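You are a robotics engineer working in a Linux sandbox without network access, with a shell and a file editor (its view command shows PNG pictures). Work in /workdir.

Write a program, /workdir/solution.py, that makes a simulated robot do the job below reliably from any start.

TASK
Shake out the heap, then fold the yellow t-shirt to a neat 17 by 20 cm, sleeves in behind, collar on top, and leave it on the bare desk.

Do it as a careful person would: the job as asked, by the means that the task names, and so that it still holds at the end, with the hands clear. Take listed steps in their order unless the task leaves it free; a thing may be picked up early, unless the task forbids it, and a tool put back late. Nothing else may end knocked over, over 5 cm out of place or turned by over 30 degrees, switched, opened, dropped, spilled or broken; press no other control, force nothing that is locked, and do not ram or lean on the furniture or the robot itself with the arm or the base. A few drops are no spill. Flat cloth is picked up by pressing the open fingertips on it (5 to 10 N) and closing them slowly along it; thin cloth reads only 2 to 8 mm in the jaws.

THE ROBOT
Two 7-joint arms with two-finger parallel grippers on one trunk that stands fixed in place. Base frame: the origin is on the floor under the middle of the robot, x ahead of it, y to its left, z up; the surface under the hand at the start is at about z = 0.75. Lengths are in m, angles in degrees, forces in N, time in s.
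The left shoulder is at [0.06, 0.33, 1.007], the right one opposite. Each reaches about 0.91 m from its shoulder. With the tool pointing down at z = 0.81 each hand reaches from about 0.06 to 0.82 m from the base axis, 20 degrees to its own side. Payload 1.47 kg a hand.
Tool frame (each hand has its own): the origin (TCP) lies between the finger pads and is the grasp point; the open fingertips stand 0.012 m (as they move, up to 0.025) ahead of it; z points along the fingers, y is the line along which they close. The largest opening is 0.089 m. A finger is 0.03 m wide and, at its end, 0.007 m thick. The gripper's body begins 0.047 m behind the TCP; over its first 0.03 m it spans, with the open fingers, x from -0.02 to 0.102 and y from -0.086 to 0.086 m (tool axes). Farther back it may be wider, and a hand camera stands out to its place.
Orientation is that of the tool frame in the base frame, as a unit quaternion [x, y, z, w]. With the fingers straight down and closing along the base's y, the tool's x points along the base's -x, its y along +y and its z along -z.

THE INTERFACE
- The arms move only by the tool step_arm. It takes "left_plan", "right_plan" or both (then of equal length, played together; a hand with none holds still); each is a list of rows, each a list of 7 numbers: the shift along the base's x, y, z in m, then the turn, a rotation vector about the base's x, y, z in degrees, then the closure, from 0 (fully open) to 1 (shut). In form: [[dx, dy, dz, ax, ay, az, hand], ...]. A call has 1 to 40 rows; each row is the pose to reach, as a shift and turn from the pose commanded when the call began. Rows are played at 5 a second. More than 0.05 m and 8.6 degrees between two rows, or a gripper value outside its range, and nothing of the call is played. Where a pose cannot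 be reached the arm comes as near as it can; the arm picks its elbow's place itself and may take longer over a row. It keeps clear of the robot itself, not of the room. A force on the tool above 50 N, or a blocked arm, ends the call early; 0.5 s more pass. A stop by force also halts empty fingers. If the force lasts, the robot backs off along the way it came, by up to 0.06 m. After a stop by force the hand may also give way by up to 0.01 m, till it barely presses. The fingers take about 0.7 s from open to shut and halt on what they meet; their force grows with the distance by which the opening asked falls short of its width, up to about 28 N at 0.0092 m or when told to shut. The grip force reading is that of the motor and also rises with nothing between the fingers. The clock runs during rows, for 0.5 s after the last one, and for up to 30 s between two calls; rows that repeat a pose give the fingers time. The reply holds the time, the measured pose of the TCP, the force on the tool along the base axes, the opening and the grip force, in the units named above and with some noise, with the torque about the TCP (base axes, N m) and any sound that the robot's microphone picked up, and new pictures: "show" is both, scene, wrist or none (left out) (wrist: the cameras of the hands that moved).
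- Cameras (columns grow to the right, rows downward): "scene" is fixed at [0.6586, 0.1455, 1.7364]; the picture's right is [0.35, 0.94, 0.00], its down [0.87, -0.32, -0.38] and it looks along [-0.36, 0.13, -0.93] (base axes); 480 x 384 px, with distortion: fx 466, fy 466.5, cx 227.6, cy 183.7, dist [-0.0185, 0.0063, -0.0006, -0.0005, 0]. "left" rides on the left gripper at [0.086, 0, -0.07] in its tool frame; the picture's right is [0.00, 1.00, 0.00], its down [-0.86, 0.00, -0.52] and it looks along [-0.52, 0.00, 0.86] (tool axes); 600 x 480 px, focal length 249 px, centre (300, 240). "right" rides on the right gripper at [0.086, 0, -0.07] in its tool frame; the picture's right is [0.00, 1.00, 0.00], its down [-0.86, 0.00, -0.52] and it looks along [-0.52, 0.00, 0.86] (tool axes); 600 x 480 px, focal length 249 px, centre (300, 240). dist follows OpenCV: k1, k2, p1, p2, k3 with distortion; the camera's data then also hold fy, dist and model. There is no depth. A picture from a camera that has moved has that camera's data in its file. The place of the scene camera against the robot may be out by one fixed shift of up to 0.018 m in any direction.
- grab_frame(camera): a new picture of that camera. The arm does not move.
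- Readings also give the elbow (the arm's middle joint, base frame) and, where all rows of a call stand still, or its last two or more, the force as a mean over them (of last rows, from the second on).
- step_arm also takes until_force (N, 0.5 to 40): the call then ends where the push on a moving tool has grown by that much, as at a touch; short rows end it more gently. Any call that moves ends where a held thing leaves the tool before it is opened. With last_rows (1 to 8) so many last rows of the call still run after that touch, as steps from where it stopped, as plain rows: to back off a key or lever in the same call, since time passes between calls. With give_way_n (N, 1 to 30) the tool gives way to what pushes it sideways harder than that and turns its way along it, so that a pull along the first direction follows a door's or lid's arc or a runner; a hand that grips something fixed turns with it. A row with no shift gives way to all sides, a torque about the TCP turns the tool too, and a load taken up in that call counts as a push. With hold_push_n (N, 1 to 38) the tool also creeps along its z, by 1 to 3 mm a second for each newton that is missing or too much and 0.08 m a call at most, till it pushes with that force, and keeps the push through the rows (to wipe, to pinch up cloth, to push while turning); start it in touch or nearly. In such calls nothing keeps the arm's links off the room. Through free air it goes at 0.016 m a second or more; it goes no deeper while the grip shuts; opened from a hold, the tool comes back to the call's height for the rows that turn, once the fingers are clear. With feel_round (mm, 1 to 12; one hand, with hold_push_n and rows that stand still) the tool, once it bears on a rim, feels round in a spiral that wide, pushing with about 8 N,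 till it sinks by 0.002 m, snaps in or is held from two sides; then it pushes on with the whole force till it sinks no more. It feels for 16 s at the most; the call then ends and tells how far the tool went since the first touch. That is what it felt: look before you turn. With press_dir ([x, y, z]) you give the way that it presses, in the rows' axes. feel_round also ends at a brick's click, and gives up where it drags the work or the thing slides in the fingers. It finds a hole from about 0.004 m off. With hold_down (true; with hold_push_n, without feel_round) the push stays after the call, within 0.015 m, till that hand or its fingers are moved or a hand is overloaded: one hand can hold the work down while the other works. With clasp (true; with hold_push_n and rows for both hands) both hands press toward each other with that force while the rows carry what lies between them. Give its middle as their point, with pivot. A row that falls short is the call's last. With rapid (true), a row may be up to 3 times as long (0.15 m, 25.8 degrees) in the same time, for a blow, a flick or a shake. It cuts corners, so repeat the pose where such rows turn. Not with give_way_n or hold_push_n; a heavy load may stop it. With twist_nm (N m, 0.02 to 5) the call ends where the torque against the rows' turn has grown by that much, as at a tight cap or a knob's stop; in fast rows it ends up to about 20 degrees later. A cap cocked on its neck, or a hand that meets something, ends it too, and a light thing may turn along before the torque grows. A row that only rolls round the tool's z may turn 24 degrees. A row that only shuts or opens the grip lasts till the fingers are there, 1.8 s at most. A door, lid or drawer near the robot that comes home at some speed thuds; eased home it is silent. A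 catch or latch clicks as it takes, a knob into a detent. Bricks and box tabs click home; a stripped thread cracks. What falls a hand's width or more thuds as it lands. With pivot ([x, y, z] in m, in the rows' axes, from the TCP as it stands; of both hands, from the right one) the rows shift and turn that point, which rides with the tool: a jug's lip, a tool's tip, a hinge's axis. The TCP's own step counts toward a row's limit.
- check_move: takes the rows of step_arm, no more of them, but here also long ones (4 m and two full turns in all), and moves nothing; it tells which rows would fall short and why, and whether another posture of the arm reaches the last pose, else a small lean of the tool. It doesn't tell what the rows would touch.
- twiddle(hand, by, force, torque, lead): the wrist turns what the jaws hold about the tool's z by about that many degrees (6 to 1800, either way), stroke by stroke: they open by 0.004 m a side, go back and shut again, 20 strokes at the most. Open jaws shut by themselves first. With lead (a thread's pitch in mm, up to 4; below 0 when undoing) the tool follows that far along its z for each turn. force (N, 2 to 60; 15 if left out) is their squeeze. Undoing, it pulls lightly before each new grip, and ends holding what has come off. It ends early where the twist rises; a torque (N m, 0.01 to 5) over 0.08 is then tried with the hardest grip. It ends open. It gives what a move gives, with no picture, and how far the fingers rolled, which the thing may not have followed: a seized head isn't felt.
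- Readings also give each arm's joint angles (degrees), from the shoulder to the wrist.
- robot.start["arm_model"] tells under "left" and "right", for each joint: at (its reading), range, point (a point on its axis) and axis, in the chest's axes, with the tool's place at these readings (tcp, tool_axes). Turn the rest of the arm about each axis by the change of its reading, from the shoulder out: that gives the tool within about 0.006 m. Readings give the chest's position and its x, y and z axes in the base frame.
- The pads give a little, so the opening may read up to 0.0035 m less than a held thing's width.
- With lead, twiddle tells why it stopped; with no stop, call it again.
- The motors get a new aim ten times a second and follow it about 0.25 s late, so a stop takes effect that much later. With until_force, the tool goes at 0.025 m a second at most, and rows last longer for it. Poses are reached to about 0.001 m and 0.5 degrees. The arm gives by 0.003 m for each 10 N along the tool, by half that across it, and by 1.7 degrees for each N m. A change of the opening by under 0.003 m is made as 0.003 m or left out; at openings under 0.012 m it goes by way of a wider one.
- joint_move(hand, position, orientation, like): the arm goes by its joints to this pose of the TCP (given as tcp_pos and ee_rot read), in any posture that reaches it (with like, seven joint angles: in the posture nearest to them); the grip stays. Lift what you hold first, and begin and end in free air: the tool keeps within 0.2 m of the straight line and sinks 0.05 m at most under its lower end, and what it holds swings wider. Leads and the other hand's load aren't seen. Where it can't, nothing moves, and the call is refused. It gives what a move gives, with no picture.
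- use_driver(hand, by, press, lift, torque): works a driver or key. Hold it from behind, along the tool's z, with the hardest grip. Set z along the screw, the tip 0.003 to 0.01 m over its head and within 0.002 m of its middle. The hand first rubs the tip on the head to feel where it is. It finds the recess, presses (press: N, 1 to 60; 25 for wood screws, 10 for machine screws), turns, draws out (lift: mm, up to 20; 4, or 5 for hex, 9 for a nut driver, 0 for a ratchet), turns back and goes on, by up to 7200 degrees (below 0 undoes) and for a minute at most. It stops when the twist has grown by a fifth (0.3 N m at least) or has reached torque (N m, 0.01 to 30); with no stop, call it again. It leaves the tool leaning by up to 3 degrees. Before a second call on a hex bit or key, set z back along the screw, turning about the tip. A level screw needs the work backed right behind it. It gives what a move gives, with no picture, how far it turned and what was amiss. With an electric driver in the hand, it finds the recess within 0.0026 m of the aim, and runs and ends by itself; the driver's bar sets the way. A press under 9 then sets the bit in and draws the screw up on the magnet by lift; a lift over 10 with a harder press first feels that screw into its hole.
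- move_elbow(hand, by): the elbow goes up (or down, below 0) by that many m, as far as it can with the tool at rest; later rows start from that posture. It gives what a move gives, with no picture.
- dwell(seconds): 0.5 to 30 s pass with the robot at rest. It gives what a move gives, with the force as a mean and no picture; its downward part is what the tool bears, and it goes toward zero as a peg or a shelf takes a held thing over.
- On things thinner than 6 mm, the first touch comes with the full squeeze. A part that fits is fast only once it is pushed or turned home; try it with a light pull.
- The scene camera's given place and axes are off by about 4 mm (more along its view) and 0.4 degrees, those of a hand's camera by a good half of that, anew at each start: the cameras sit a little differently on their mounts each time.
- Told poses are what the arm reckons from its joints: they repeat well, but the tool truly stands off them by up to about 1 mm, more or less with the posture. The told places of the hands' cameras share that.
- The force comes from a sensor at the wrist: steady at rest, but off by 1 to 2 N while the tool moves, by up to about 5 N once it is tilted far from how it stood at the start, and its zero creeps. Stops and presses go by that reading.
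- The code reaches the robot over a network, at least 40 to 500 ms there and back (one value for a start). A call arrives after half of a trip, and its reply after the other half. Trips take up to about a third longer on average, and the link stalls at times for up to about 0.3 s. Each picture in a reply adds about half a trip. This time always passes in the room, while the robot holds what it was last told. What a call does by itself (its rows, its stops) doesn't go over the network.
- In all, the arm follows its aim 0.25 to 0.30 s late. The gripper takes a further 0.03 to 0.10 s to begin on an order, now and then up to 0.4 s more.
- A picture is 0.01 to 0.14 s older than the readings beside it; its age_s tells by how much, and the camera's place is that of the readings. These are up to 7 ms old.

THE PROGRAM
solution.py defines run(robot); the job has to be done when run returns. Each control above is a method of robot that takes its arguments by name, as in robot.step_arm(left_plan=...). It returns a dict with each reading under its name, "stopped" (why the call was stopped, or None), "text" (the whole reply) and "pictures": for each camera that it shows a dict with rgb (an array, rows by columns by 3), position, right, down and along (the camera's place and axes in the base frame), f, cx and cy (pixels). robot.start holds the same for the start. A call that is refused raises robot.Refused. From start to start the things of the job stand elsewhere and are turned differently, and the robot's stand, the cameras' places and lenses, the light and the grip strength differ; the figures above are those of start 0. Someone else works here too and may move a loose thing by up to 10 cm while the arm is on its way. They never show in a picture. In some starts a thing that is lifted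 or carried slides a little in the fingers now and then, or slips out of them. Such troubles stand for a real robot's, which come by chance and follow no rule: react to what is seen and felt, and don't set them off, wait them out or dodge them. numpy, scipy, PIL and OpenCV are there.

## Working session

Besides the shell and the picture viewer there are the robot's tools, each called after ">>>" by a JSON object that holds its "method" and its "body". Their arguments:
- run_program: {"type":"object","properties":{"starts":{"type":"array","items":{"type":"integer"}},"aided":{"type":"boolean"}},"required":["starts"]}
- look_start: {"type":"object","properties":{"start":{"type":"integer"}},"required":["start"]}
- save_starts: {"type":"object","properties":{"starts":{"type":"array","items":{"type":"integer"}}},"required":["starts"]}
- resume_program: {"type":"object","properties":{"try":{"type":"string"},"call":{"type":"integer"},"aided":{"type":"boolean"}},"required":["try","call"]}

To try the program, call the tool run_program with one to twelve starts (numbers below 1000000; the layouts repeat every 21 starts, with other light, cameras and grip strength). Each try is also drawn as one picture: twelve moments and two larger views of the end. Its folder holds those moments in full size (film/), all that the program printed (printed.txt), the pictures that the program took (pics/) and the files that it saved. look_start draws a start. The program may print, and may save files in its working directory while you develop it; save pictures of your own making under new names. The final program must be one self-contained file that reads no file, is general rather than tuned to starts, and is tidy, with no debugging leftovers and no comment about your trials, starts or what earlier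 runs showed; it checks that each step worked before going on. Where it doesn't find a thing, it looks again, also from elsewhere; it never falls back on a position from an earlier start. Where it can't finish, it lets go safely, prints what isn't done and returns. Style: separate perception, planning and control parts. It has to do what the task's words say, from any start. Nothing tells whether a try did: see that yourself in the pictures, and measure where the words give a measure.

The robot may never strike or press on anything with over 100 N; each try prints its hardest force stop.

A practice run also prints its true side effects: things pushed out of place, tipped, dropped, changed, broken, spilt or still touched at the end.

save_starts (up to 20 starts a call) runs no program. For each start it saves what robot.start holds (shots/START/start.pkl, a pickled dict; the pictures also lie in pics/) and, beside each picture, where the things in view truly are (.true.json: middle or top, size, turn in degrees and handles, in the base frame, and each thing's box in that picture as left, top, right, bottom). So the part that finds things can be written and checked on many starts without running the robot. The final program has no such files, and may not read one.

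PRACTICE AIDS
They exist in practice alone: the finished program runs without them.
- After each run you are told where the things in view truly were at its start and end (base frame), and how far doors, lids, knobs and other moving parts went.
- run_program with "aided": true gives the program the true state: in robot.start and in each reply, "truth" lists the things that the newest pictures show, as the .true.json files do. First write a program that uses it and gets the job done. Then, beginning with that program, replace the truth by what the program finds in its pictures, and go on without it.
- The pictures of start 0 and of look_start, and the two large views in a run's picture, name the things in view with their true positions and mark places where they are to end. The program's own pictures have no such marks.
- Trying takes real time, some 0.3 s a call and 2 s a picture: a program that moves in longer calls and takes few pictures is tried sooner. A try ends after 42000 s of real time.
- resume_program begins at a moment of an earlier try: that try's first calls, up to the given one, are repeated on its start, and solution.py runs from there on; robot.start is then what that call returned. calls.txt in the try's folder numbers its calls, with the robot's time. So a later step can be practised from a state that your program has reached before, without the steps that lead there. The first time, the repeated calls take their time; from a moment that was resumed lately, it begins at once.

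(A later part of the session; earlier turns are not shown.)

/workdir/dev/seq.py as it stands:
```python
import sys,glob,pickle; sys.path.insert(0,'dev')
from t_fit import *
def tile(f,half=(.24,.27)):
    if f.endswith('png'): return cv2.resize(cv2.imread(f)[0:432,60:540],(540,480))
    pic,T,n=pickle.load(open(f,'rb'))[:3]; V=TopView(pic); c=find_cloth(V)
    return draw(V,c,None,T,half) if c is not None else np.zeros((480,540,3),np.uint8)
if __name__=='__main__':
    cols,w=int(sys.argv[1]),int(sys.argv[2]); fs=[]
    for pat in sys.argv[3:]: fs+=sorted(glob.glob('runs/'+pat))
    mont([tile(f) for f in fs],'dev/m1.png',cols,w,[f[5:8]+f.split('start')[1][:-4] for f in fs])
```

```bash
cd /workdir; cat src/d_ctl.py; cat dev/wrap.py dev/variants.py dev/devhook.py
```

```text
# ---------------------------------------------------------------- control

FULL_OPENING = 0.089
OPEN, SHUT = 0.0, 1.0


def closure(opening):
    return 1 - opening / FULL_OPENING


class ArmModel:
    """Finds the joint angles that reach a pose with the elbow up."""

    ELBOW_UP = np.radians([0, 0, 0, 100, 0, 80, 0])

    def __init__(self, start, hand):
        model, chest = start['arm_model'][hand], np.array(start['chest position'])
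        self.at = np.radians(model['at'])
        self.limits = np.radians(model['range'])
        self.points = np.array(model['point']) + chest
        self.axes = np.array([unit(axis) for axis in model['axis']])
        self.tcp = np.array(model['tcp']) + chest
        self.tool = Rotation.from_matrix(np.array(model['tool_axes']).T).as_matrix()

    def forward(self, angles):
        turns = Rotation.from_rotvec(self.axes * (angles - self.at)[:, None]).as_matrix()
        turn, shift, points, axes = np.eye(3), np.zeros(3), [], []
        for point, axis, step in zip(self.points, self.axes, turns):
            points.append(turn @ point + shift)
            axes.append(turn @ axis)
            shift = turn @ (point - step @ point) + shift
            turn = turn @ step
        return turn @ self.tcp + shift, turn @ self.tool, np.array(points), np.array(axes)

    def posture(self, pose):
        angles, goal, goal_turn = self.ELBOW_UP.copy(), pose.tcp, pose.rotation.as_matrix()
        for _ in range(40):
            tcp, turn, points, axes = self.forward(angles)
            error = np.r_[goal - tcp, 0.3 * Rotation.from_matrix(goal_turn @ turn.T).as_rotvec()]
            jacobian = np.vstack([np.cross(axes, tcp - points).T, 0.3 * axes.T])
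            inverse = jacobian.T @ np.linalg.inv(jacobian @ jacobian.T + 1e-4 * np.eye(6))
            upright = -0.3 * angles[2] * np.eye(7)[2]
            step = inverse @ error + (np.eye(7) - inverse @ jacobian) @ upright
            angles = np.clip(angles + step * min(1, 0.4 / (np.abs(step).max() + 1e-9)), *self.limits.T)
        return np.degrees(angles)


class Hands:
    """Both arms: their readings and smooth moves between poses."""

    def __init__(self, robot):
        self.robot = robot
        self.reading = robot.start
        self.troubles = (Setback, robot.Refused)
        self.models = {h: ArmModel(robot.start, h) for h in HANDS}
        self.grip = {h: SHUT if self.width(h) < 0.015 else OPEN for h in HANDS}

    def width(self, hand):
        return self.reading[hand + '_gripper_width']

    def force(self, hand):
        return np.array(self.reading[hand + '_wrist_force'])

    def pose(self, hand):
        turn = Rotation.from_quat(self.reading[hand + '_ee_rot'])
        roll, pitch, yaw = turn.as_euler('xyz', degrees=True)
        return Pose(self.reading[hand + '_tcp_pos'] + turn.apply([0, 0, FINGER]), yaw, -pitch, roll % 360 - 180)

    def holds(self, hand):
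        return self.grip[hand] == SHUT and self.width(hand) > 0.0005

    def picture(self, hand):
        return self.robot.grab_frame(camera=hand)['pictures'][hand]

    def _row(self, hand, pose, grip):
        shift = pose.tcp - self.reading[hand + '_tcp_pos']
        turn = pose.rotation * Rotation.from_quat(self.reading[hand + '_ee_rot']).inv()
        return [float(v) for v in (*shift, *turn.as_rotvec(degrees=True), grip)]

    def step(self, plans, **options):
        self.reading = self.robot.step_arm(**{h + '_plan': rows for h, rows in plans.items()}, **options)
        for hand, rows in plans.items():
            self.grip[hand] = rows[-1][6]
        return self.reading['stopped']

    def move(self, *waypoints, grip=None, stride=0.04, rapid=False, **options):
        """Goes through waypoints ({hand: Pose}); raises Setback if it is stopped or falls short."""
        here = {h: self.pose(h) for h in HANDS if any(h in w for w in waypoints)}
        grips = {h: self.grip[h] if grip is None else grip for h in here}
        turn_stride, track = (24 if rapid else 8.2), []
        for waypoint in waypoints:
            there = {**here, **waypoint}
            rows = max(max(np.linalg.norm(there[h].tcp - here[h].tcp) / stride,
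                           np.abs(np.subtract(there[h][1:], here[h][1:])).sum() / turn_stride) for h in here)
            rows = max(1, int(np.ceil(rows)))
            track += [{h: here[h].toward(there[h], i / rows) for h in here} for i in range(1, rows + 1)]
            here = there
        for first in range(0, len(track), 40):
            part = track[first:first + 40]
            stopped = self.step({h: [self._row(h, row[h], grips[h]) for row in part] for h in here},
                                rapid=rapid, **options)
            if 'until_force' in options:
                return stopped
            missed = max(np.linalg.norm(self.pose(h).tip - part[-1][h].tip) for h in here)
            if stopped or missed > 0.02:
                raise Setback(stopped or 'a pose was out of reach')
        return None

    def straighten(self, hand, pose):
        """Takes the arm by its joints to the elbow-up posture at a pose in free air."""
        self.reading = self.robot.joint_move(
            hand=hand, position=pose.tcp.tolist(), orientation=pose.rotation.as_quat().tolist(),
            like=self.models[hand].posture(pose).tolist())

    def keep_upright(self, hand):
        """Brings the elbow back up if it has drifted to one side."""
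        if abs(self.reading[hand + '_joint angles'][2]) > 25:
            with contextlib.suppress(self.robot.Refused):
                self.straighten(hand, self.pose(hand))

    def raise_straight(self, height):
        """Takes both hands straight up to a height over the desk, whichever way they are turned."""
        rise = {h: max(0.0, DESK_Z + height - self.pose(h).tip[2]) for h in HANDS}
        rows = int(np.ceil(max(rise.values()) / 0.04))
        if rows:
            self.step({h: [[0, 0, rise[h] * i / rows, 0, 0, 0, self.grip[h]] for i in range(1, rows + 1)]
                       for h in HANDS})


import sys; sys.path.insert(0,'/workdir/dev')
import devhook
_run=run
def run(robot): devhook.wrap(globals(),_run,robot)
LIMIT=330
def setup(G,n,run):
    v=(n//21)%3; G['MOST_FOLDINGS']=1
    S,H=G['SLEEVE'],G['HEM_CORNER']
    if v==0: G.update(HEM_END=0.026,HEM_SHIFT=0.0,FLAP_ORDER=(H,S,H))
    if v==1: G.update(HEM_END=0.024,HEM_SHIFT=0.025,FLAP_ORDER=(H,S,H))
    if v==2: H=H._replace(opening=0.04); G.update(HEM_END=0.022,HEM_SHIFT=0.0,FLAP_ORDER=(S,H,H))
    return v
import time,os,pickle,traceback,builtins,numpy as np
T0=time.time()
def log(*a):
    with open('log.txt','a') as f: builtins.print(*a,file=f)
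def startno(): return int(os.getcwd().split('start')[-1].split('_')[0])
def runno(): return int(os.path.basename(os.getcwd()).split('_')[0])
class Spy:
    """wraps robot, logs every call"""
    def __init__(s,r): s._r=r; s.start=r.start; s.Refused=r.Refused; s.truth={}; s.n=0; s._see(r.start)
    def _see(s,r):
        for t in r.get('truth') or []: s.truth[t['name']]=t
    @property
    def shirt(s): return s.truth.get('yellow t-shirt')
    def __getattr__(s,k):
        f=getattr(s._r,k)
        def g(**kw):
            r=f(**kw); s.n+=1; s._see(r)
            who=[x.name for x in traceback.extract_stack()[:-1] if x.filename.endswith('solution.py') or 'exp' in x.filename]
            if 'left_tcp_pos' in r and k!='grab_frame':
                log(f"#{s.n} [{time.time()-T0:.0f}] t={r['time_s']} {'/'.join(who[-4:-1])}",*[f"{h[0]}:{r[h+'_tcp_pos']} F{r[h+'_wrist_force']} w{r[h+'_gripper_width']} g{r[h+'_grip_force']} q{[round(x) for x in r[h+'_joint angles']]}" for h in ('left','right') if h+'_plan' in kw or kw.get('hand')==h])
                ex=[l for l in r['text'].split('\n') if l.strip() and not l.startswith(('left_','right_','chest','time_s','left joints','right joints','hardest press','stops so far')) and 'as much as was asked' not in l]
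                if ex: log('   TEXT',[e[:300] for e in ex])
            else:
                log(f"#{s.n} {k} {kw.get('camera')}")
            return r
        return g
def guard(f,robot):
    try: f(Spy(robot))
    except Exception: log(traceback.format_exc()); builtins.print('EXC',traceback.format_exc().strip().split('\n')[-1][:150])
CEN={0:(.515,.094),1:(.515,-.106),2:(.515,-.106),5:(.465,.244),7:(.615,.094),8:(.415,.194),10:(.715,-.106),11:(.515,.294),13:(.565,.144),14:(.515,-.006),15:(.565,-.056),16:(.565,-.056),17:(.665,-.056),18:(.565,-.106)}
def known_desk(G,n=None):
    cx,cy=CEN.get((startno() if n is None else n)%21,(.665,-.156)); D=G['Desk'].__new__(G['Desk']); D.near,D.far,D.left=cx-.223,cx+.223,cy+.64
    x,y=np.moveaxis(G['to_desk'](np.moveaxis(np.indices(G['GRID_SHAPE']),0,-1)),-1,0); u,v=x-D.near,y-cy
    D.surround=(x>D.near-.07)&(x<D.far+.02)&(y<D.left)
    t=(y>D.left)|(v<-.4)|((u>.285)&(v<-.08)); D.clearance=G['DistanceField'](t,G['GRID_CORNER'])
    D.bareness=G['DistanceField'](t|((np.hypot(u-.425,v-.095)<.035)&(u<.44)),G['GRID_CORNER']); return D
class TimeUp(BaseException): pass
def wrap(G,run,robot):
    S=Spy(robot); st=dict(k=0,tag='survey'); Job,Handler,Hands=G['Job'],G['Handler'],G['Hands']
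    import importlib,variants; importlib.reload(variants); log('VARIANT',variants.setup(G,startno(),runno()))
    if not hasattr(Hands,'_pic'):
        Hands._pic=Hands.picture; Job._orig={n:getattr(Job,n) for n in ('shake_out','lay_by_sleeves','draw_out','fold','fold_flap','fold_across','choose','fault_of')}
    def picture(self,hand):
        p=Hands._pic(self,hand); st['k']+=1
        pickle.dump((p,S.shirt,S.n),open(f"look{st['k']:02d}_{st['tag']}.pkl",'wb')); log('LOOK',st['k'],st['tag'],'call',S.n); return p
    Hands.picture=picture
    def patch(n):
        f=Job._orig[n]
        def g(self,*a):
            t=self.hands.reading['time_s']
            if n=='choose':
                s=a[0]; log('SHEET a%.0f'%(s.cloth.area*1e3),'lie',s.lie and round(s.lie.error*1e3,1),'hem',s.hem and round(s.hem.error*1e3,1),'front',s.front_up,'print %.0f'%(s.cloth.print_area*1e4))
                if t>variants.LIMIT: raise TimeUp
            elif n=='fault_of':
                p=G['Package'](*a); log('PACKAGE',{k:round(float(v),3) for k,v in vars(p).items()})
            else:
                log('STEP',n,t,*[x for x in a if isinstance(x,(str,int)) or type(x).__name__=='Flap']); st['tag']={'shake_out':'S1','lay_by_sleeves':'S2','draw_out':'S3','fold':'F','fold_flap':'F','fold_across':'X'}[n]
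            r=f(self,*a)
            if n=='fault_of': log('FAULT',r,t)
            return r
        setattr(Job,n,g)
    for n in Job._orig: patch(n)
    def quiet(*a):
        log('PRINT',*a)
        if not str(a[0]).startswith('Setback'): builtins.print(*a)
    G['print']=quiet
    try: run(S)
    except TimeUp: log('TIMEUP'); builtins.print('time up')
    except Exception: log(traceback.format_exc()); builtins.print('EXC',traceback.format_exc().strip().split('\n')[-1][:150])
```

```bash
cd /workdir; cat src/e_job.py
```

```text
class Handler:
    """What the hands do with cloth: look, pinch, shake, stretch, turn over, slide, let go."""

    def __init__(self, hands, plan):
        self.hands, self.plan = hands, plan

    def travel(self, goals, grip=None, clear=()):
        """Takes free hands to their goals over everything that is on the desk, and parks the hands in clear."""
        goals = {**{hand: self.plan.park(hand) for hand in clear}, **goals}
        lift, approach = {}, dict(goals)
        for hand, goal in goals.items():
            here = self.hands.pose(hand)
            if np.linalg.norm((here.tip - goal.tip)[:2]) < 0.03:
                continue
            room = self.plan.desk.clearance(np.linspace(here.tip, goal.tip, 12))
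            height = 0.09 if room.min() > min(0.13, room[0], room[-1]) - 0.01 else THINGS_HEIGHT + 0.02
            for pose, stage in ((here, lift), (goal, approach)):
                if pose.height < height - 0.02:
                    stage[hand] = self.plan.pose(hand, above(pose.tip, height), pose.yaw, pose.tilt)
        self.hands.move(*([lift] if lift else []), approach, goals, grip=grip, stride=0.048)

    def view(self, hand, xy, height, clear=(), thickness=0.003):
        pose = self.plan.look(hand, xy, height)
        self.travel({hand: pose}, OPEN, clear)
        for arm in (hand, *clear):
            self.hands.keep_upright(arm)
        return find_cloth(TopView(self.hands.picture(hand), thickness), self.plan.desk.surround)

    def look(self, xy, height=0.4, thickness=0.003):
        """The whole shirt as seen from over it; it is sought along the desk if it is not near xy."""
        desk = self.plan.desk
        elsewhere = [np.array([(desk.near + desk.far) / 2, desk.left - back]) for back in (0.5, 0.2, 0.8)]
        for _ in range(5):
            cloth = self.view('left', xy, height, ['right'], thickness)
            if cloth is not None and (cloth.whole or np.linalg.norm(cloth.centre - xy) < 0.04 < height - 0.35):
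                return cloth
            if cloth is None and not elsewhere:
                break
            xy, height = elsewhere.pop(0) if cloth is None else cloth.centre, 0.42
        raise Lost('the shirt is not to be seen on the desk')

    def check_hold(self, hands):
        if not all(self.hands.holds(hand) for hand in hands):
            raise Setback('a hand holds no cloth')

    def pinch(self, poses, opening=0.035, clear=()):
        """Presses the open fingertips on the cloth, closes them along it and shuts them as they rise."""
        wide, narrow = closure(opening), closure(0.013)
        self.travel({hand: pose.shifted(0.025 * UP) for hand, pose in poses.items()}, wide, clear)
        for hand, pose in poses.items():
            if not self.hands.move({hand: pose.shifted(-0.01 * UP)}, until_force=3, stride=0.014):
                raise Setback('the fingers felt no desk')
        self.hands.step({hand: [[0] * 6 + [grip] for grip in ((wide + narrow) / 2, narrow)] for hand in poses},
                        hold_push_n=7)
        self.hands.step({hand: [[0, 0, rise, 0, 0, 0, SHUT] for rise in (0.004, 0.005)] for hand in poses})
        self.check_hold(poses)

    def rise(self, hands, by, shift=(0, 0)):
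        poses = {hand: self.hands.pose(hand) for hand in hands}
        return {hand: self.plan.pose(hand, p.tip + (*shift, by), p.yaw, p.tilt) for hand, p in poses.items()}

    def let_go(self, hands, opening=0.03, sweep=(0, 0)):
        self.hands.move({hand: self.hands.pose(hand) for hand in hands}, grip=closure(opening))
        self.hands.move(self.rise(hands, 0.005, sweep), self.rise(hands, 0.07, sweep), stride=0.03)

    def shake(self, hands, ahead=0.0):
        jerk, rest = [ahead, 0, -0.1, 0, 0, 0, SHUT], [0] * 6 + [SHUT]
        self.hands.step({hand: [jerk, rest, jerk] + 4 * [rest] for hand in hands}, rapid=True)
        self.check_hold(hands)

    def stretch(self, lie, along, height, span, limit):
        """Moves the hands apart till the cloth between them pulls; gives their distance."""
        poses = self.plan.pair(lie, along, height, span + 0.04)

        def pull_at(distance, rows):
            tips = self.plan.pair(lie, along, height, distance)
            self.hands.move(*rows * [{hand: poses[hand]._replace(tip=tips[hand].tip) for hand in HANDS}])
            self.check_hold(HANDS)
            return (self.hands.force('left') - self.hands.force('right'))[:2] @ lie.across / 2
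        slack = pull_at(span, 3)
        while span < limit:
            span += 0.012
            if pull_at(span, 2) - slack > 0.9:
                break
        return span

    def lay(self, track):
        self.hands.move(*3 * track[:1])
        self.hands.move(*track[1:], stride=0.045)
        self.let_go(HANDS)

    def turn_over(self, poses, track, opening, sweep, clear=()):
        """Pinches an edge, carries it along a track and strokes it on a little while letting go."""
        self.pinch(poses, opening, clear)
        self.hands.move(*track, stride=0.03)
        self.check_hold(poses)
        hand = next(iter(poses))
        self.let_go(poses, 0.022, sweep * unit((track[-1][hand].tip - track[-3][hand].tip)[:2]))

    def slide(self, xy, shift):
        """Moves the whole shirt along the desk under the left hand's fingertips."""
        pose = self.plan.touching('left', xy + shift)['left'].shifted((*-shift, 0))
        self.travel({'left': pose.shifted(0.035 * UP)}, closure(0.03))
        self.hands.move({'left': pose.shifted(-0.01 * UP)}, until_force=1.5, stride=0.014)
        self.hands.move({'left': self.hands.pose('left').shifted((*shift, 0))}, stride=0.015,
                        hold_push_n=3, press_dir=[0, 0, -1])
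        self.hands.move(self.rise(['left'], 0.08))

    def put_down(self):
        """Frees the hands; cloth that hangs in them is first taken over the desk and lowered."""
        holding = [hand for hand in HANDS if self.hands.holds(hand)]
        poses = [self.hands.pose(hand) for hand in holding]
        if any(pose.height > 0.06 or self.plan.desk.inset(pose.tip) < 0 for pose in poses):
            middle = self.plan.sheet_end.spread((-0.12, 0))
            apart = np.linalg.norm(poses[0].tip - poses[-1].tip) / 2
            for height in (max(0.3, poses[0].height), 0.1):
                tips = {hand: above(middle + (0, SIDE[hand] * apart), height) for hand in holding}
                goals = self.plan.both(tips) if len(tips) > 1 else {
                    holding[0]: self.plan.pose(holding[0], tips[holding[0]]),
                    other(holding[0]): self.plan.park(other(holding[0]))}
                with contextlib.suppress(*self.hands.troubles):
                    self.hands.move(goals)
        self.hands.step({hand: [[0] * 6 + [min(self.hands.grip[hand], closure(0.04))]] for hand in HANDS})
        self.hands.raise_straight(0.2)


# ---------------------------------------------------------------- the job

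WIDTH, LENGTH, TOLERANCE = 0.17, 0.20, 0.02
MOST_STEPS, MOST_FOLDINGS = 30, 3

Flap = namedtuple('Flap', 'band folded opening')
SLEEVE = Flap(band=(0.235, 0.26), folded=0.12, opening=0.03)
HEM_CORNER = Flap(band=(0.012, 0.03), folded=0.098, opening=0.03)
HEM_END, HEM_SHIFT = 0.026, 0.0
FLAP_ORDER = (HEM_CORNER, SLEEVE, HEM_CORNER)


def survey(hands):
    """Looks along the desk with the left hand's camera till the shirt and the desk's edges are found."""
    hands.raise_straight(0.36)
    y = min(hands.pose('left').tip[1], 0.4) - 0.04
    hands.straighten('right', Pose(np.array([0.35, -0.36, 1.1]), 0, 10))
    hands.straighten('left', Pose(np.array([0.42, y, 1.2]), 0, 20))
    views = [TopView(hands.picture('left'))]
    cloth, reach = find_cloth(views[0]), Reach(y + 0.15)
    for x, aside in ((0.55, -0.2), (0.68, -0.1), (0.4, -0.1), (0.55, -0.4)):
        if cloth is None:
            hands.move({'left': reach.look('left', np.array([x, y + aside]), 0.44)})
            views.append(TopView(hands.picture('left')))
            cloth = find_cloth(views[-1])
    if cloth is None:
        raise Lost('the shirt is not to be seen')
    reach = Reach(max(reach.wall, cloth.centre[1] + 0.1))
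    for count, shift in enumerate(((0.05, -0.5), (0.05, -0.2), (-0.05, -0.1), (0.17, -0.1))):
        hands.move({'left': reach.look('left', cloth.centre + shift, 0.44)}, stride=0.048)
        views.append(TopView(hands.picture('left')))
        edges = find_edges(views, cloth) if count else [None]
        if None not in edges:
            return Desk(views, cloth, *edges), cloth
    raise Lost("the desk's edges are not to be seen")


class Job:
    """Looks at the shirt and takes the step that its state calls for, till it is folded."""

    def __init__(self, robot):
        self.hands = Hands(robot)
        desk, cloth = survey(self.hands)
        self.plan = Planner(desk)
        self.handler = Handler(self.hands, self.plan)
        self.place = cloth.centre
        self.tried, self.steps, self.foldings = [], [], 0

    def run(self):
        """Gives what is amiss at the end, or None."""
        fault = 'the shirt is not spread out'
        while fault and len(self.steps) < MOST_STEPS and self.foldings < MOST_FOLDINGS:
            try:
                self.steps.append(None)
                step, *arguments = self.choose(Sheet(self.handler.look(self.place)))
                self.steps[-1] = step
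                fault = step(*arguments)
            except self.hands.troubles as trouble:
                print('Setback:', trouble)
                fault = 'the shirt is not folded'
                self.handler.put_down()
        return fault

    def choose(self, sheet):
        """The next step and its arguments; no way of spreading the shirt is tried more than twice running."""
        cloth, lie, hem = sheet.cloth, sheet.lie, sheet.hem
        self.place = cloth.centre
        since = self.steps[len(self.steps) - self.steps[::-1].index(self.shake_out):] \
            if self.shake_out in self.steps else None
        if since is not None and hem and hem.along @ self.plan.spot.along > 0.8 and not sheet.hem_front_up():
            if sheet.lies_open():
                return self.fold, cloth, hem
            if since.count(self.draw_out) < 2:
                return self.draw_out, cloth, hem
        if lie is not None:
            sleeves = {side: cloth.just_inside(lie.place(SLEEVE_HOLD * (1, side))) for side in (-1, 1)}
            leftward = unit(sleeves[1] - sleeves[-1])[1]
            is_front_up = leftward > 0 if sheet.front_up is None else sheet.front_up
            holds = {hand: sleeves[side_for(hand, is_front_up)] for hand in HANDS}
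            if (since is not None and since.count(self.lay_by_sleeves) < 2
                    and unit(holds['left'] - holds['right'])[1] > 0.3
                    and self.plan.margin(self.plan.touching_both(holds)) > -0.01):
                return self.lay_by_sleeves, holds
        choices = [(hand, xy, share) for hand in HANDS for xy, share in jutting_corners(cloth)]
        if sheet.lie is not None and sheet.front_up is not None:
            choices += [(hand, cloth.just_inside(lie.place((0.262, 0.21 * side_for(hand, sheet.front_up)))), -0.2)
                        for hand in HANDS]
        elif hem and sheet.hem_front_up():
            choices += [(hand, hem.spread((0.016, 0.13 * side_for(hand, True))), -0.2) for hand in HANDS]
        return self.shake_out, *self.plan.first_hold(choices, self.tried)

    def shake_out(self, hand, xy):
        """Lifts and shakes the shirt by a corner, gives its far end to the other hand and lays it down stretched."""
        plan, handler, end = self.plan, self.handler, self.plan.sheet_end
        self.tried = self.tried[-2:] + [xy]
        handler.pinch(plan.touching(hand, xy), clear=[other(hand)])
        self.hands.move(handler.rise([hand], 0.3, (0, -0.04 * SIDE[hand])))
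        for turns_left in (3, 2, 1, 0):
            middle, free = plan.trail_middle[hand], other(hand)
            self.hands.move({hand: plan.pose(hand, above(middle + (0, 0.05 * SIDE[hand]), 0.56), tilt=20),
                             free: plan.park(free)})
            handler.shake([hand])
            self.hands.move(*plan.trail(hand), stride=0.045)
            self.place = middle
            cloth = handler.view(free, middle - (0, 0.13 * SIDE[hand]), 0.33)
            handler.check_hold([hand])
            if cloth is None:
                raise Setback("the shirt's free end is not to be seen")
            held = self.hands.pose(hand).tip[:2]
            far_end = inside_of(cloth, cloth.outline[np.argmax(np.linalg.norm(cloth.outline - held, axis=1))])
            handler.pinch(plan.touching(free, far_end))
            span = max(0.2, np.linalg.norm(far_end - held) - 0.04)
            self.hands.move(handler.rise([free], 0.06), plan.pair(end, -0.12, 0.2, span))
            span = handler.stretch(end, -0.12, 0.42, span, 0.46)
            if span > 0.385 or not turns_left:
                break
            self.hands.move({hand: self.hands.pose(hand)}, grip=OPEN)
            hand = free
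        handler.shake(HANDS, 0.04)
        handler.lay(plan.laying(end, 0.26, span))
        self.place = end.spread((-0.12, 0))
        return 'the shirt is not spread out'

    def lay_by_sleeves(self, holds):
        """Shakes the shirt by both sleeves and lays it on its front, the hem away from the robot."""
        plan, handler, end = self.plan, self.handler, self.plan.sleeves_end
        handler.pinch(plan.touching_both(holds))
        self.hands.move(plan.both({hand: above(xy, 0.2) for hand, xy in holds.items()}))
        span = min(np.linalg.norm(holds['left'] - holds['right']), 2 * SLEEVE_HOLD[1]) - 0.04
        span = handler.stretch(end, -0.1, 0.48, max(0.22, span), 2 * SLEEVE_HOLD[1] + 0.04)
        handler.shake(HANDS, 0.04)
        handler.lay(plan.laying(end, SLEEVE_HOLD[0], span))
        self.place = end.spread((-0.13, 0))
        return 'the shirt is not spread out'

    def draw_out(self, cloth, hem):
        """Opens the collar and the sleeves by lifting the hem, and draws the shirt out flat."""
        plan, handler = self.plan, self.handler
        handler.pinch(plan.touching_both({hand: hem.spread(HEM_HOLD * (1, -SIDE[hand])) for hand in HANDS}), 0.03)
        self.hands.move(handler.rise(HANDS, 0.08, 0.02 * hem.along), *plan.tipping(hem, topmost(cloth, hem, 0)))
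        handler.check_hold(HANDS)
        self.hands.move(*plan.drawing_out(plan.spot))
        handler.let_go(HANDS)
        self.place = plan.spot.middle
        return 'the shirt is not folded'

    def fold(self, cloth, lie):
        self.foldings += 1
        for flap in FLAP_ORDER:
            for side in (-1, 1):
                cloth, lie = self.fold_flap(cloth, lie, flap, side)
        cloth, lie = self.fold_across(cloth, centred(cloth, lie))
        return self.fault_of(cloth, lie)

    def fold_flap(self, cloth, lie, flap, side):
        """Turns a sleeve or a corner of the hem in over the back, till it stays there."""
        for _ in range(3):
            along, across = outermost(cloth, lie, side, flap.band)
            if across < flap.folded:
                return cloth, lie
            start = (along, across - 0.008)
            end = (along, 2 * SIDE_HINGE + HOOK - across) if flap is SLEEVE else (along + HEM_SHIFT, HEM_END)
            _, hand, yaw = self.plan.side_fold(lie, side, start, end)
            start, end = (lie.spread(np.multiply(own, (1, side))) for own in (start, end))
            poses = self.plan.touching(hand, start, yaw)
            pose = poses[hand]
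            track = self.plan.carry(hand, arc(pose.tip + 0.006 * UP, pose.tip[:2] + end - start, pose.height + 0.016),
                                    yaw, pose.tilt)
            try:
                self.handler.turn_over(poses, track, flap.opening, 0.015, [other(hand)])
            except Setback as trouble:
                print('Setback:', trouble)
                self.handler.let_go([hand])
            before, cloth = cloth, self.handler.look(lie.middle, 0.32)
            lie = follow(before, lie, side, cloth)
        if outermost(cloth, lie, side, flap.band)[1] > flap.folded:
            raise Setback('a side of the shirt does not stay folded')
        return cloth, lie

    def fold_across(self, cloth, lie):
        """Turns the collar half over onto the hem half, with both hands."""
        def tops():
            return {hand: topmost(cloth, lie, -SIDE[hand] * COLLAR_HOLD) for hand in HANDS}
        lack = 0.018 - min(self.plan.desk.inset(lie.spread((top, -SIDE[hand] * COLLAR_HOLD)))
                           for hand, top in tops().items())
        if lack > 0.004:
            self.handler.slide(lie.spread((0.1, 0)), -lie.along * (lack + 0.006))
            cloth = self.handler.look(lie.middle - lie.along * lack, 0.32)
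            lie = centred(cloth, lie)
        if min(tops().values()) < 0.3:
            raise Setback('the collar end does not lie open')
        poses, track = self.plan.cross_fold(lie, tops())
        self.handler.travel({hand: pose.shifted((*(-0.07 * direction(pose.yaw)), 0.14)) for hand, pose in poses.items()})
        self.handler.turn_over(poses, track, 0.04, 0.02)
        self.hands.move({hand: self.hands.pose(hand).shifted((*(-0.08 * direction(pose.yaw)), 0.08))
                         for hand, pose in poses.items()})
        self.place = np.mean([pose.tip[:2] for pose in track[-1].values()], axis=0) + 0.09 * lie.along
        return self.handler.look(self.place, 0.3, 0.012), lie

    def fault_of(self, cloth, lie):
        package = Package(cloth, lie)
        print(f'Folded to {100 * package.width:.1f} by {100 * package.length:.1f} cm.')
        if max(abs(package.width - WIDTH), abs(package.length - LENGTH)) > TOLERANCE or package.fullness < 0.85:
            return 'the folded shirt is not a neat 17 by 20 cm'
        if not package.front_up:
            return 'the collar is not on top'
        if self.plan.desk.inset(cloth.outline).min() < 0 or self.plan.desk.bareness(cloth.outline).min() < 0:
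            return 'the folded shirt is not on the bare desk'
        return None


def run(robot):
    job = None
    try:
        job = Job(robot)
        fault = job.run()
    except (Lost, Setback, robot.Refused) as trouble:
        fault = str(trouble)
    if job is not None:
        with contextlib.suppress(*job.hands.troubles):
            job.handler.travel({}, OPEN, HANDS)
    print(f'Not done: {fault}.' if fault else 'Done: the shirt lies folded on the desk.')
```

```bash
cd /workdir; cat dev/grid.py dev/story.py; python3 dev/story.py 018; python3 dev/grid.py 018 300 525,536 F,X
```

```text
"""rows of looks per start: python3 dev/grid.py run width starts [skip-tags]"""
import sys,glob,re; sys.path.insert(0,'dev')
from seq import *
run,w=sys.argv[1],int(sys.argv[2]); cols=1900//w; ims=[];L=[]
for d in sorted(glob.glob(f'runs/{run}*')):
    n=d.split('start')[1]
    if len(sys.argv)>3 and sys.argv[3]!='all' and n not in sys.argv[3].split(','): continue
    txt=open(d+'/log.txt').read(); state={int(m) for m in re.findall(r'LOOK (\d+) \S+ call \d+\n(?:#.*\n)*SHEET',txt)}
    fs=[f for f in sorted(glob.glob(d+'/look*.pkl')) if 'survey' not in f]; mode=sys.argv[4] if len(sys.argv)>4 else 'state'
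    if mode=='state': fs=[f for f in fs if int(f.split('look')[1][:2]) in state or '_X' in f]
    elif mode!='all': fs=[f for f in fs if f.split('_')[-1][:-4] in mode.split(',')]
    ims+=[tile(f,(.24,.28)) for f in fs]; L+=[n+'/'+f.split('look')[1][:-4] for f in fs]
mont(ims,'dev/m1.png',cols,w,L)
import sys,glob,re
for d in sorted(glob.glob(f'runs/{sys.argv[1]}*')):
    out=[]; k=0
    for l in open(d+'/log.txt'):
        w=l.split()
        if not w or l[0]=='#': continue
        if w[0]=='LOOK': k=int(w[1])
        elif w[0]=='VARIANT': out.append('V'+''.join(w[1:]))
        elif w[0]=='SHEET': out.append(f"[{k}:{w[1]}"+(f" l{w[3]}" if w[3]!='None' else '')+(f" h{w[5]}" if w[5]!='None' else '')+{'None':'','True':' F','False':' B'}[w[7]]+(' p' if w[9]!='0' else '')+']')
        elif w[0]=='STEP' and w[1]!='fold_flap': out.append({'shake_out':'S1','lay_by_sleeves':'S2','draw_out':'S3','fold':'FOLD','fold_across':'X'}.get(w[1],w[1])+(w[3][0] if len(w)>3 else '')+'@%.0f'%float(w[2]))
        elif w[0]=='PRINT': out.append('!'+' '.join(w[1:]).replace('Setback: ','')[:60])
        elif w[0] in('PACKAGE','NOTE'): out.append(l.strip()[len(w[0]):])
        elif w[0]=='TEXT' and ('leant' in l or 'short' in l): out.append('T'+l.strip()[6:90])
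        elif 'Error' in w[0]: out.append(l.strip()[:80])
    n=int(d.split('start')[1]); print(n,f'L{n%21}',' '.join(out))
525 L0 V1 [4:a25 p] S1l@18 [7:a75 l6.3 B] S1r@111 [10:a85 l4.2 h1.3 B] S3@206 [11:a108 l5.7 h2.6] FOLD@234 X@308  {'length': 0.169, 'width': 0.211, 'fullness': 0.789, 'front_up': 1.0} !Folded to 21.1 by 16.9 cm. !Not done: the folded shirt is not a neat 17 by 20 cm.
528 L3 V1 [4:a25 p] S1l@20 [6:a85 l5.3 h1.5 F] S1l@80 [11:a88 l6.7 F p] S2@254 [12:a90 l9.7 B] S2@295 [13:a91 l9.0 h1.2 B]
530 L5 V1 [4:a26 p] S1l@22 [6:a53] S1l@90 [8:a92 l4.4 F p] S2@158 [9:a98 l5.7 h1.9 B] S3@198 T'the right forearm leant on something, up to 21 N', 'stopped in row 2 (right hand):  T'the right forearm leant on something, up to 33 N', 'stopped in row 1 (right hand):  !a hand holds no cloth [10:a95 l5.9 h3.3 B] S3@222 T'the right forearm leant on something, up to 11 N'] [11:a102 h2.5] S1l@258 [14:a36]
536 L11 V1 [4:a25 p] S1l@21 [6:a57] S1l@84 [8:a86 l2.3 F p] S1l@151 [10:a62 l12.7 F p] S2@215 [11:a91 l5.7 h3.0 B] S3@254 [12:a119 l4.9 h2.4] FOLD@290 X@362 T"right hand out of reach, approached as far as the arm can: row 7 (row 7: the arm wo !a pose was out of reach !Not done: the shirt is not folded.
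547 L1 V2 [4:a25 p] S1l@20 [6:a89 l5.1 h1.4 F] S1l@79 [10:a73 l3.8 F] S2@211 T'the left forearm leant on something, up to 37 N'] T'the left forearm leant on something, up to 36 N'] [11:a82 l5.2 h1.7 B] S3@251 T'the left forearm leant on something, up to 16 N', 'stopped in row 14 (left hand): t !stopped in row 14 (left hand): the arm was blocked; the comm T'the left forearm leant on something, up to 11 N'] [12:a37 p] S1l@277 [16:a85 l6.6 h1.3 p]
550 L4 V2 [4:a26 p] S1l@23 !a hand holds no cloth [5:a34 p] S1l@45 T'the left forearm leant on something, up to 27 N', 'stopped in row 8 (left hand): th !stopped in row 8 (left hand): the arm was blocked; the comma [7:a16] S1l@121 [12:a67] S1l@312 [15:a79 l4.9 F p]
553 L7 V2 [4:a26 p] S1l@17 [6:a75 l6.0 B] S1l@79 [8:a86 l2.3 F p] S2@141 [9:a86 l5.2 h1.6] S3@185 [10:a117 l4.1 h1.8 B] S3@219 [11:a116 l4.2 h3.1 B] S2@253 [12:a118 l5.3 h2.4 B] S1l@288 [15:a67 l8.2 F p]
554 L8 V2 [5:a24 p] S1l@22 [7:a106 h2.0 p] S1l@80 [9:a103 h2.1 p] S1l@145 [11:a73 l3.5 B] S1r@205 [14:a89 l4.0 h1.7] S3@309 T'right hand out of reach, approached as far as the arm can: row 15 (row 15: the arm  !a pose was out of reach [15:a31]
573 L6 V0 [4:a25 p] S1l@20 [6:a92 l5.4 h1.5 p] S2@79 [7:a90 l4.4 h2.8 p] S2@114 [8:a90 l4.7 h1.4 p] S1l@150 [10:a70 l5.4 F p] S2@212 [11:a93 l8.2 h1.0 B] S3@248 [12:a112 l8.4 h2.0] S3@275 [13:a107 h2.3] S1l@307 [15:a72 l4.6 F]
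577 L10 V0 [4:a25 p] S1l@20 [6:a90 l5.2 h2.4 F p] S1l@84 [10:a63 l11.4 B p] S1l@226 [12:a82 l2.1 B] S1r@286 [15:a63]
584 L17 V0 [4:a25 p] S1l@20 [7:a78 l6.6 B] S1r@110 [10:a65 l6.5 B] S1l@211 [12:a85 l5.2 h1.4 F] S1l@274 [14:a72 l3.6 F]
585 L18 V0 [4:a25 p] S1l@18 [6:a89 l5.9 h2.3 F p] S1l@74 [9:a81 l7.2 h4.0] S3@157 [10:a100 h2.6] S3@184 [11:a99 h2.8] S1l@214 [13:a63] S1l@266 [15:a68 l5.8 F] S2@320 [16:a82 h3.3]
```

View /workdir/dev/m1.png

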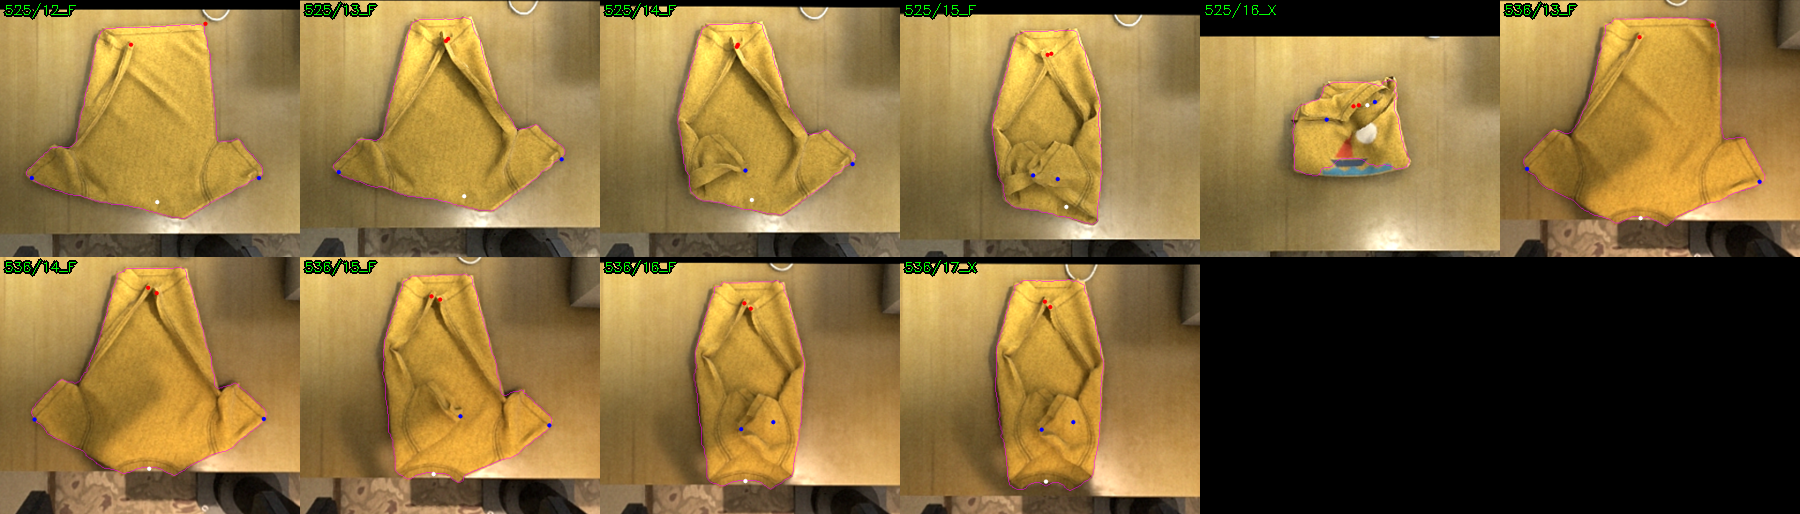

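```bash
cd /workdir; ls runs | tr '\n' ' '; ls dev; cat dev/seq.py; ls runs/014_start480 runs/013* runs/015* runs/016* runs/017* | head -120
```

```text
003_start1 004_start1 004_start15 004_start16 004_start18 005_start106 005_start127 005_start22 005_start43 005_start64 005_start85 006_start22 007_start22 008_start211 008_start232 008_start253 008_start274 008_start295 008_start316 008_start337 008_start358 008_start379 008_start400 008_start421 008_start442 009_start0 009_start10 009_start11 009_start13 009_start14 009_start15 009_start17 009_start20 009_start3 009_start5 009_start7 009_start8 010_start253 010_start276 010_start299 010_start323 010_start346 010_start368 010_start393 010_start399 010_start434 010_start448 010_start480 010_start500 011_start22 012_start22 013_start480 014_start480 015_start480 016_start480 017_start480 018_start525 018_start528 018_start530 018_start536 018_start547 018_start550 018_start553 018_start554 018_start573 018_start577 018_start584 018_start585 NOTES.md
__pycache__
build.sh
c1.py
c2.py
devhook.py
exp10.py
exp11.py
exp13.py
exp14.py
exp15.py
exp16.py
exp9.py
fake.py
grid.py
kin.py
lib0.py
looks.py
m1.png
m2.png
mont.py
rope.py
seg.py
seq.py
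story.py
sum8.py
t_desk.py
t_elbow.py
t_fake.py
t_fit.py
t_hem.py
t_model.py
t_neck.py
t_plan.py
t_s.py
t_see.py
t_seg.py
tm.py
tr.py
variants.py
vis0.py
wrap.py
import sys,glob,pickle; sys.path.insert(0,'dev')
from t_fit import *
def tile(f,half=(.24,.27)):
    if f.endswith('png'): return cv2.resize(cv2.imread(f)[0:432,60:540],(540,480))
    pic,T,n=pickle.load(open(f,'rb'))[:3]; V=TopView(pic); c=find_cloth(V)
    return draw(V,c,None,T,half) if c is not None else np.zeros((480,540,3),np.uint8)
if __name__=='__main__':
    cols,w=int(sys.argv[1]),int(sys.argv[2]); fs=[]
    for pat in sys.argv[3:]: fs+=sorted(glob.glob('runs/'+pat))
    mont([tile(f) for f in fs],'dev/m1.png',cols,w,[f[5:8]+f.split('start')[1][:-4] for f in fs])
runs/013_start480:
calls.txt
film
film.png
log.txt
look01_state.pkl
look02_state.pkl
look05_fold.pkl
look08_fold.pkl
look11_fold.pkl
look14_fold.pkl
look17_fold.pkl
pics
printed.txt
snap03_mid.png
snap04_end.png
snap06_mid.png
snap07_end.png
snap09_mid.png
snap10_end.png
snap12_mid.png
snap13_end.png
snap15_mid.png
snap16_end.png
solution.py

runs/014_start480:
calls.txt
film
film.png
log.txt
look01_state.pkl
look02_state.pkl
look04_fold.pkl
look06_fold.pkl
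look08_fold.pkl
look10_fold.pkl
look11_fold.pkl
look12_fold.pkl
pics
printed.txt
snap03_end.png
snap05_end.png
snap07_end.png
snap09_end.png
snap13_final.png
snap90_scene.png
solution.py

runs/015_start480:
calls.txt
film
film.png
log.txt
look01_state.pkl
look02_state.pkl
look03_fold.pkl
look04_fold.pkl
pics
printed.txt
solution.py

runs/016_start480:
calls.txt
film
film.png
log.txt
look01_fold.pkl
look04_fold.pkl
pics
printed.txt
snap02_mid.png
snap03_end.png
snap05_final.png
solution.py

runs/017_start480:
calls.txt
film
film.png
log.txt
look01_fold.pkl
pics
printed.txt
solution.py
```

```bash
cd /workdir; python3 dev/seq.py 6 310 '013*/look*.pkl' '014*/look*.pkl' '015*/look0[34]*.pkl' '016*/look*.pkl'; cat dev/t_fit.py; tail -5 runs/018_start525/log.txt | cut -c1-300; ls runs/018_start525 runs/018_start525/film
```

```text
import sys,glob,time; sys.path.insert(0,'dev')
from t_see import *
exec(open('src/b_fit.py').read())
def draw(V,c,lie,truth=None,half=(.27,.3)):
    im=V.rgb[:,:,::-1].astype(np.float32); im=np.clip(im*235/np.percentile(im,99.7),0,255).astype(np.uint8).copy()
    im=cv2.resize(im,None,fx=2,fy=2,interpolation=cv2.INTER_CUBIC)
    px=lambda p: np.round(to_cell(p)[...,::-1]*2+.5).astype(np.int32)
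    cv2.polylines(im,[px(c.outline)],True,(255,0,255),1)
    if lie is not None:
        R=resample(OUTLINE,400)
        for p,b in zip(px(lie.place(R)),lie.beyond(lie.spread(R))>0): cv2.circle(im,tuple(p),1,(255,255,0) if b else (0,255,0),-1)
    if truth:
        for p,k in zip(truth['own_corners']+[truth['neck']],'ABCDN'):
            cv2.circle(im,tuple(px(np.array(p))),4,(0,0,255) if k in 'AB' else (255,0,0) if k in 'CD' else (255,255,255),-1)
    a,b=(2*to_cell(c.centre-half)).astype(int),(2*to_cell(c.centre+half)).astype(int)
    im=cv2.copyMakeBorder(im,300,300,300,300,cv2.BORDER_CONSTANT)[a[0]+300:b[0]+300,a[1]+300:b[1]+300]
    return im[::-1,::-1].copy()
if __name__=='__main__':
    ims=[];L=[]
    for f in ['runs/006_start22/pics/029_left.png','runs/006_start22/pics/029_right.png',sorted(glob.glob('runs/007_start22/pics/*left.png'))[-1]]:
        V=TopView(load(f)); c=find_cloth(V)
        for cr in (False,True):
            t=time.time(); lie=fit_lie(c,cr); ims.append(draw(V,c,lie)); L.append(f'{lie.error:.4f} {lie.worst:.3f} {time.time()-t:.1f}s')
    mont(ims,'dev/m1.png',3,560,L)
PACKAGE {'length': 0.169, 'width': 0.211, 'fullness': 0.789, 'front_up': 1.0}
PRINT Folded to 21.1 by 16.9 cm.
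FAULT the folded shirt is not a neat 17 by 20 cm 334.8
#168 [4240] t=337.0 run/travel/move l:[0.3457, 0.5502, 1.1035] F[-0.5, 0.2, 0.4] w0.0888 g0.0 q[-23, -30, -14, 124, -1, 77, -35] r:[0.3466, -0.36, 1.1038] F[0.8, -0.1, -0.3] w0.0888 g0.0 q[-18, -46, 7, 134, 7, 81, -13]
PRINT Not done: the folded shirt is not a neat 17 by 20 cm.
runs/018_start525:
calls.txt
film
film.png
log.txt
look01_survey.pkl
look02_survey.pkl
look03_survey.pkl
look04_survey.pkl
look05_S1.pkl
look06_S1.pkl
look07_S1.pkl
look08_S1.pkl
look09_S1.pkl
look10_S1.pkl
look11_S3.pkl
look12_F.pkl
look13_F.pkl
look14_F.pkl
look15_F.pkl
look16_X.pkl
pics
printed.txt
solution.py

runs/018_start525/film:
00_0s.png
01_23s.png
02_51s.png
03_68s.png
04_88s.png
05_106s.png
06_138s.png
07_165s.png
08_196s.png
09_230s.png
10_288s.png
11_337s.png
```

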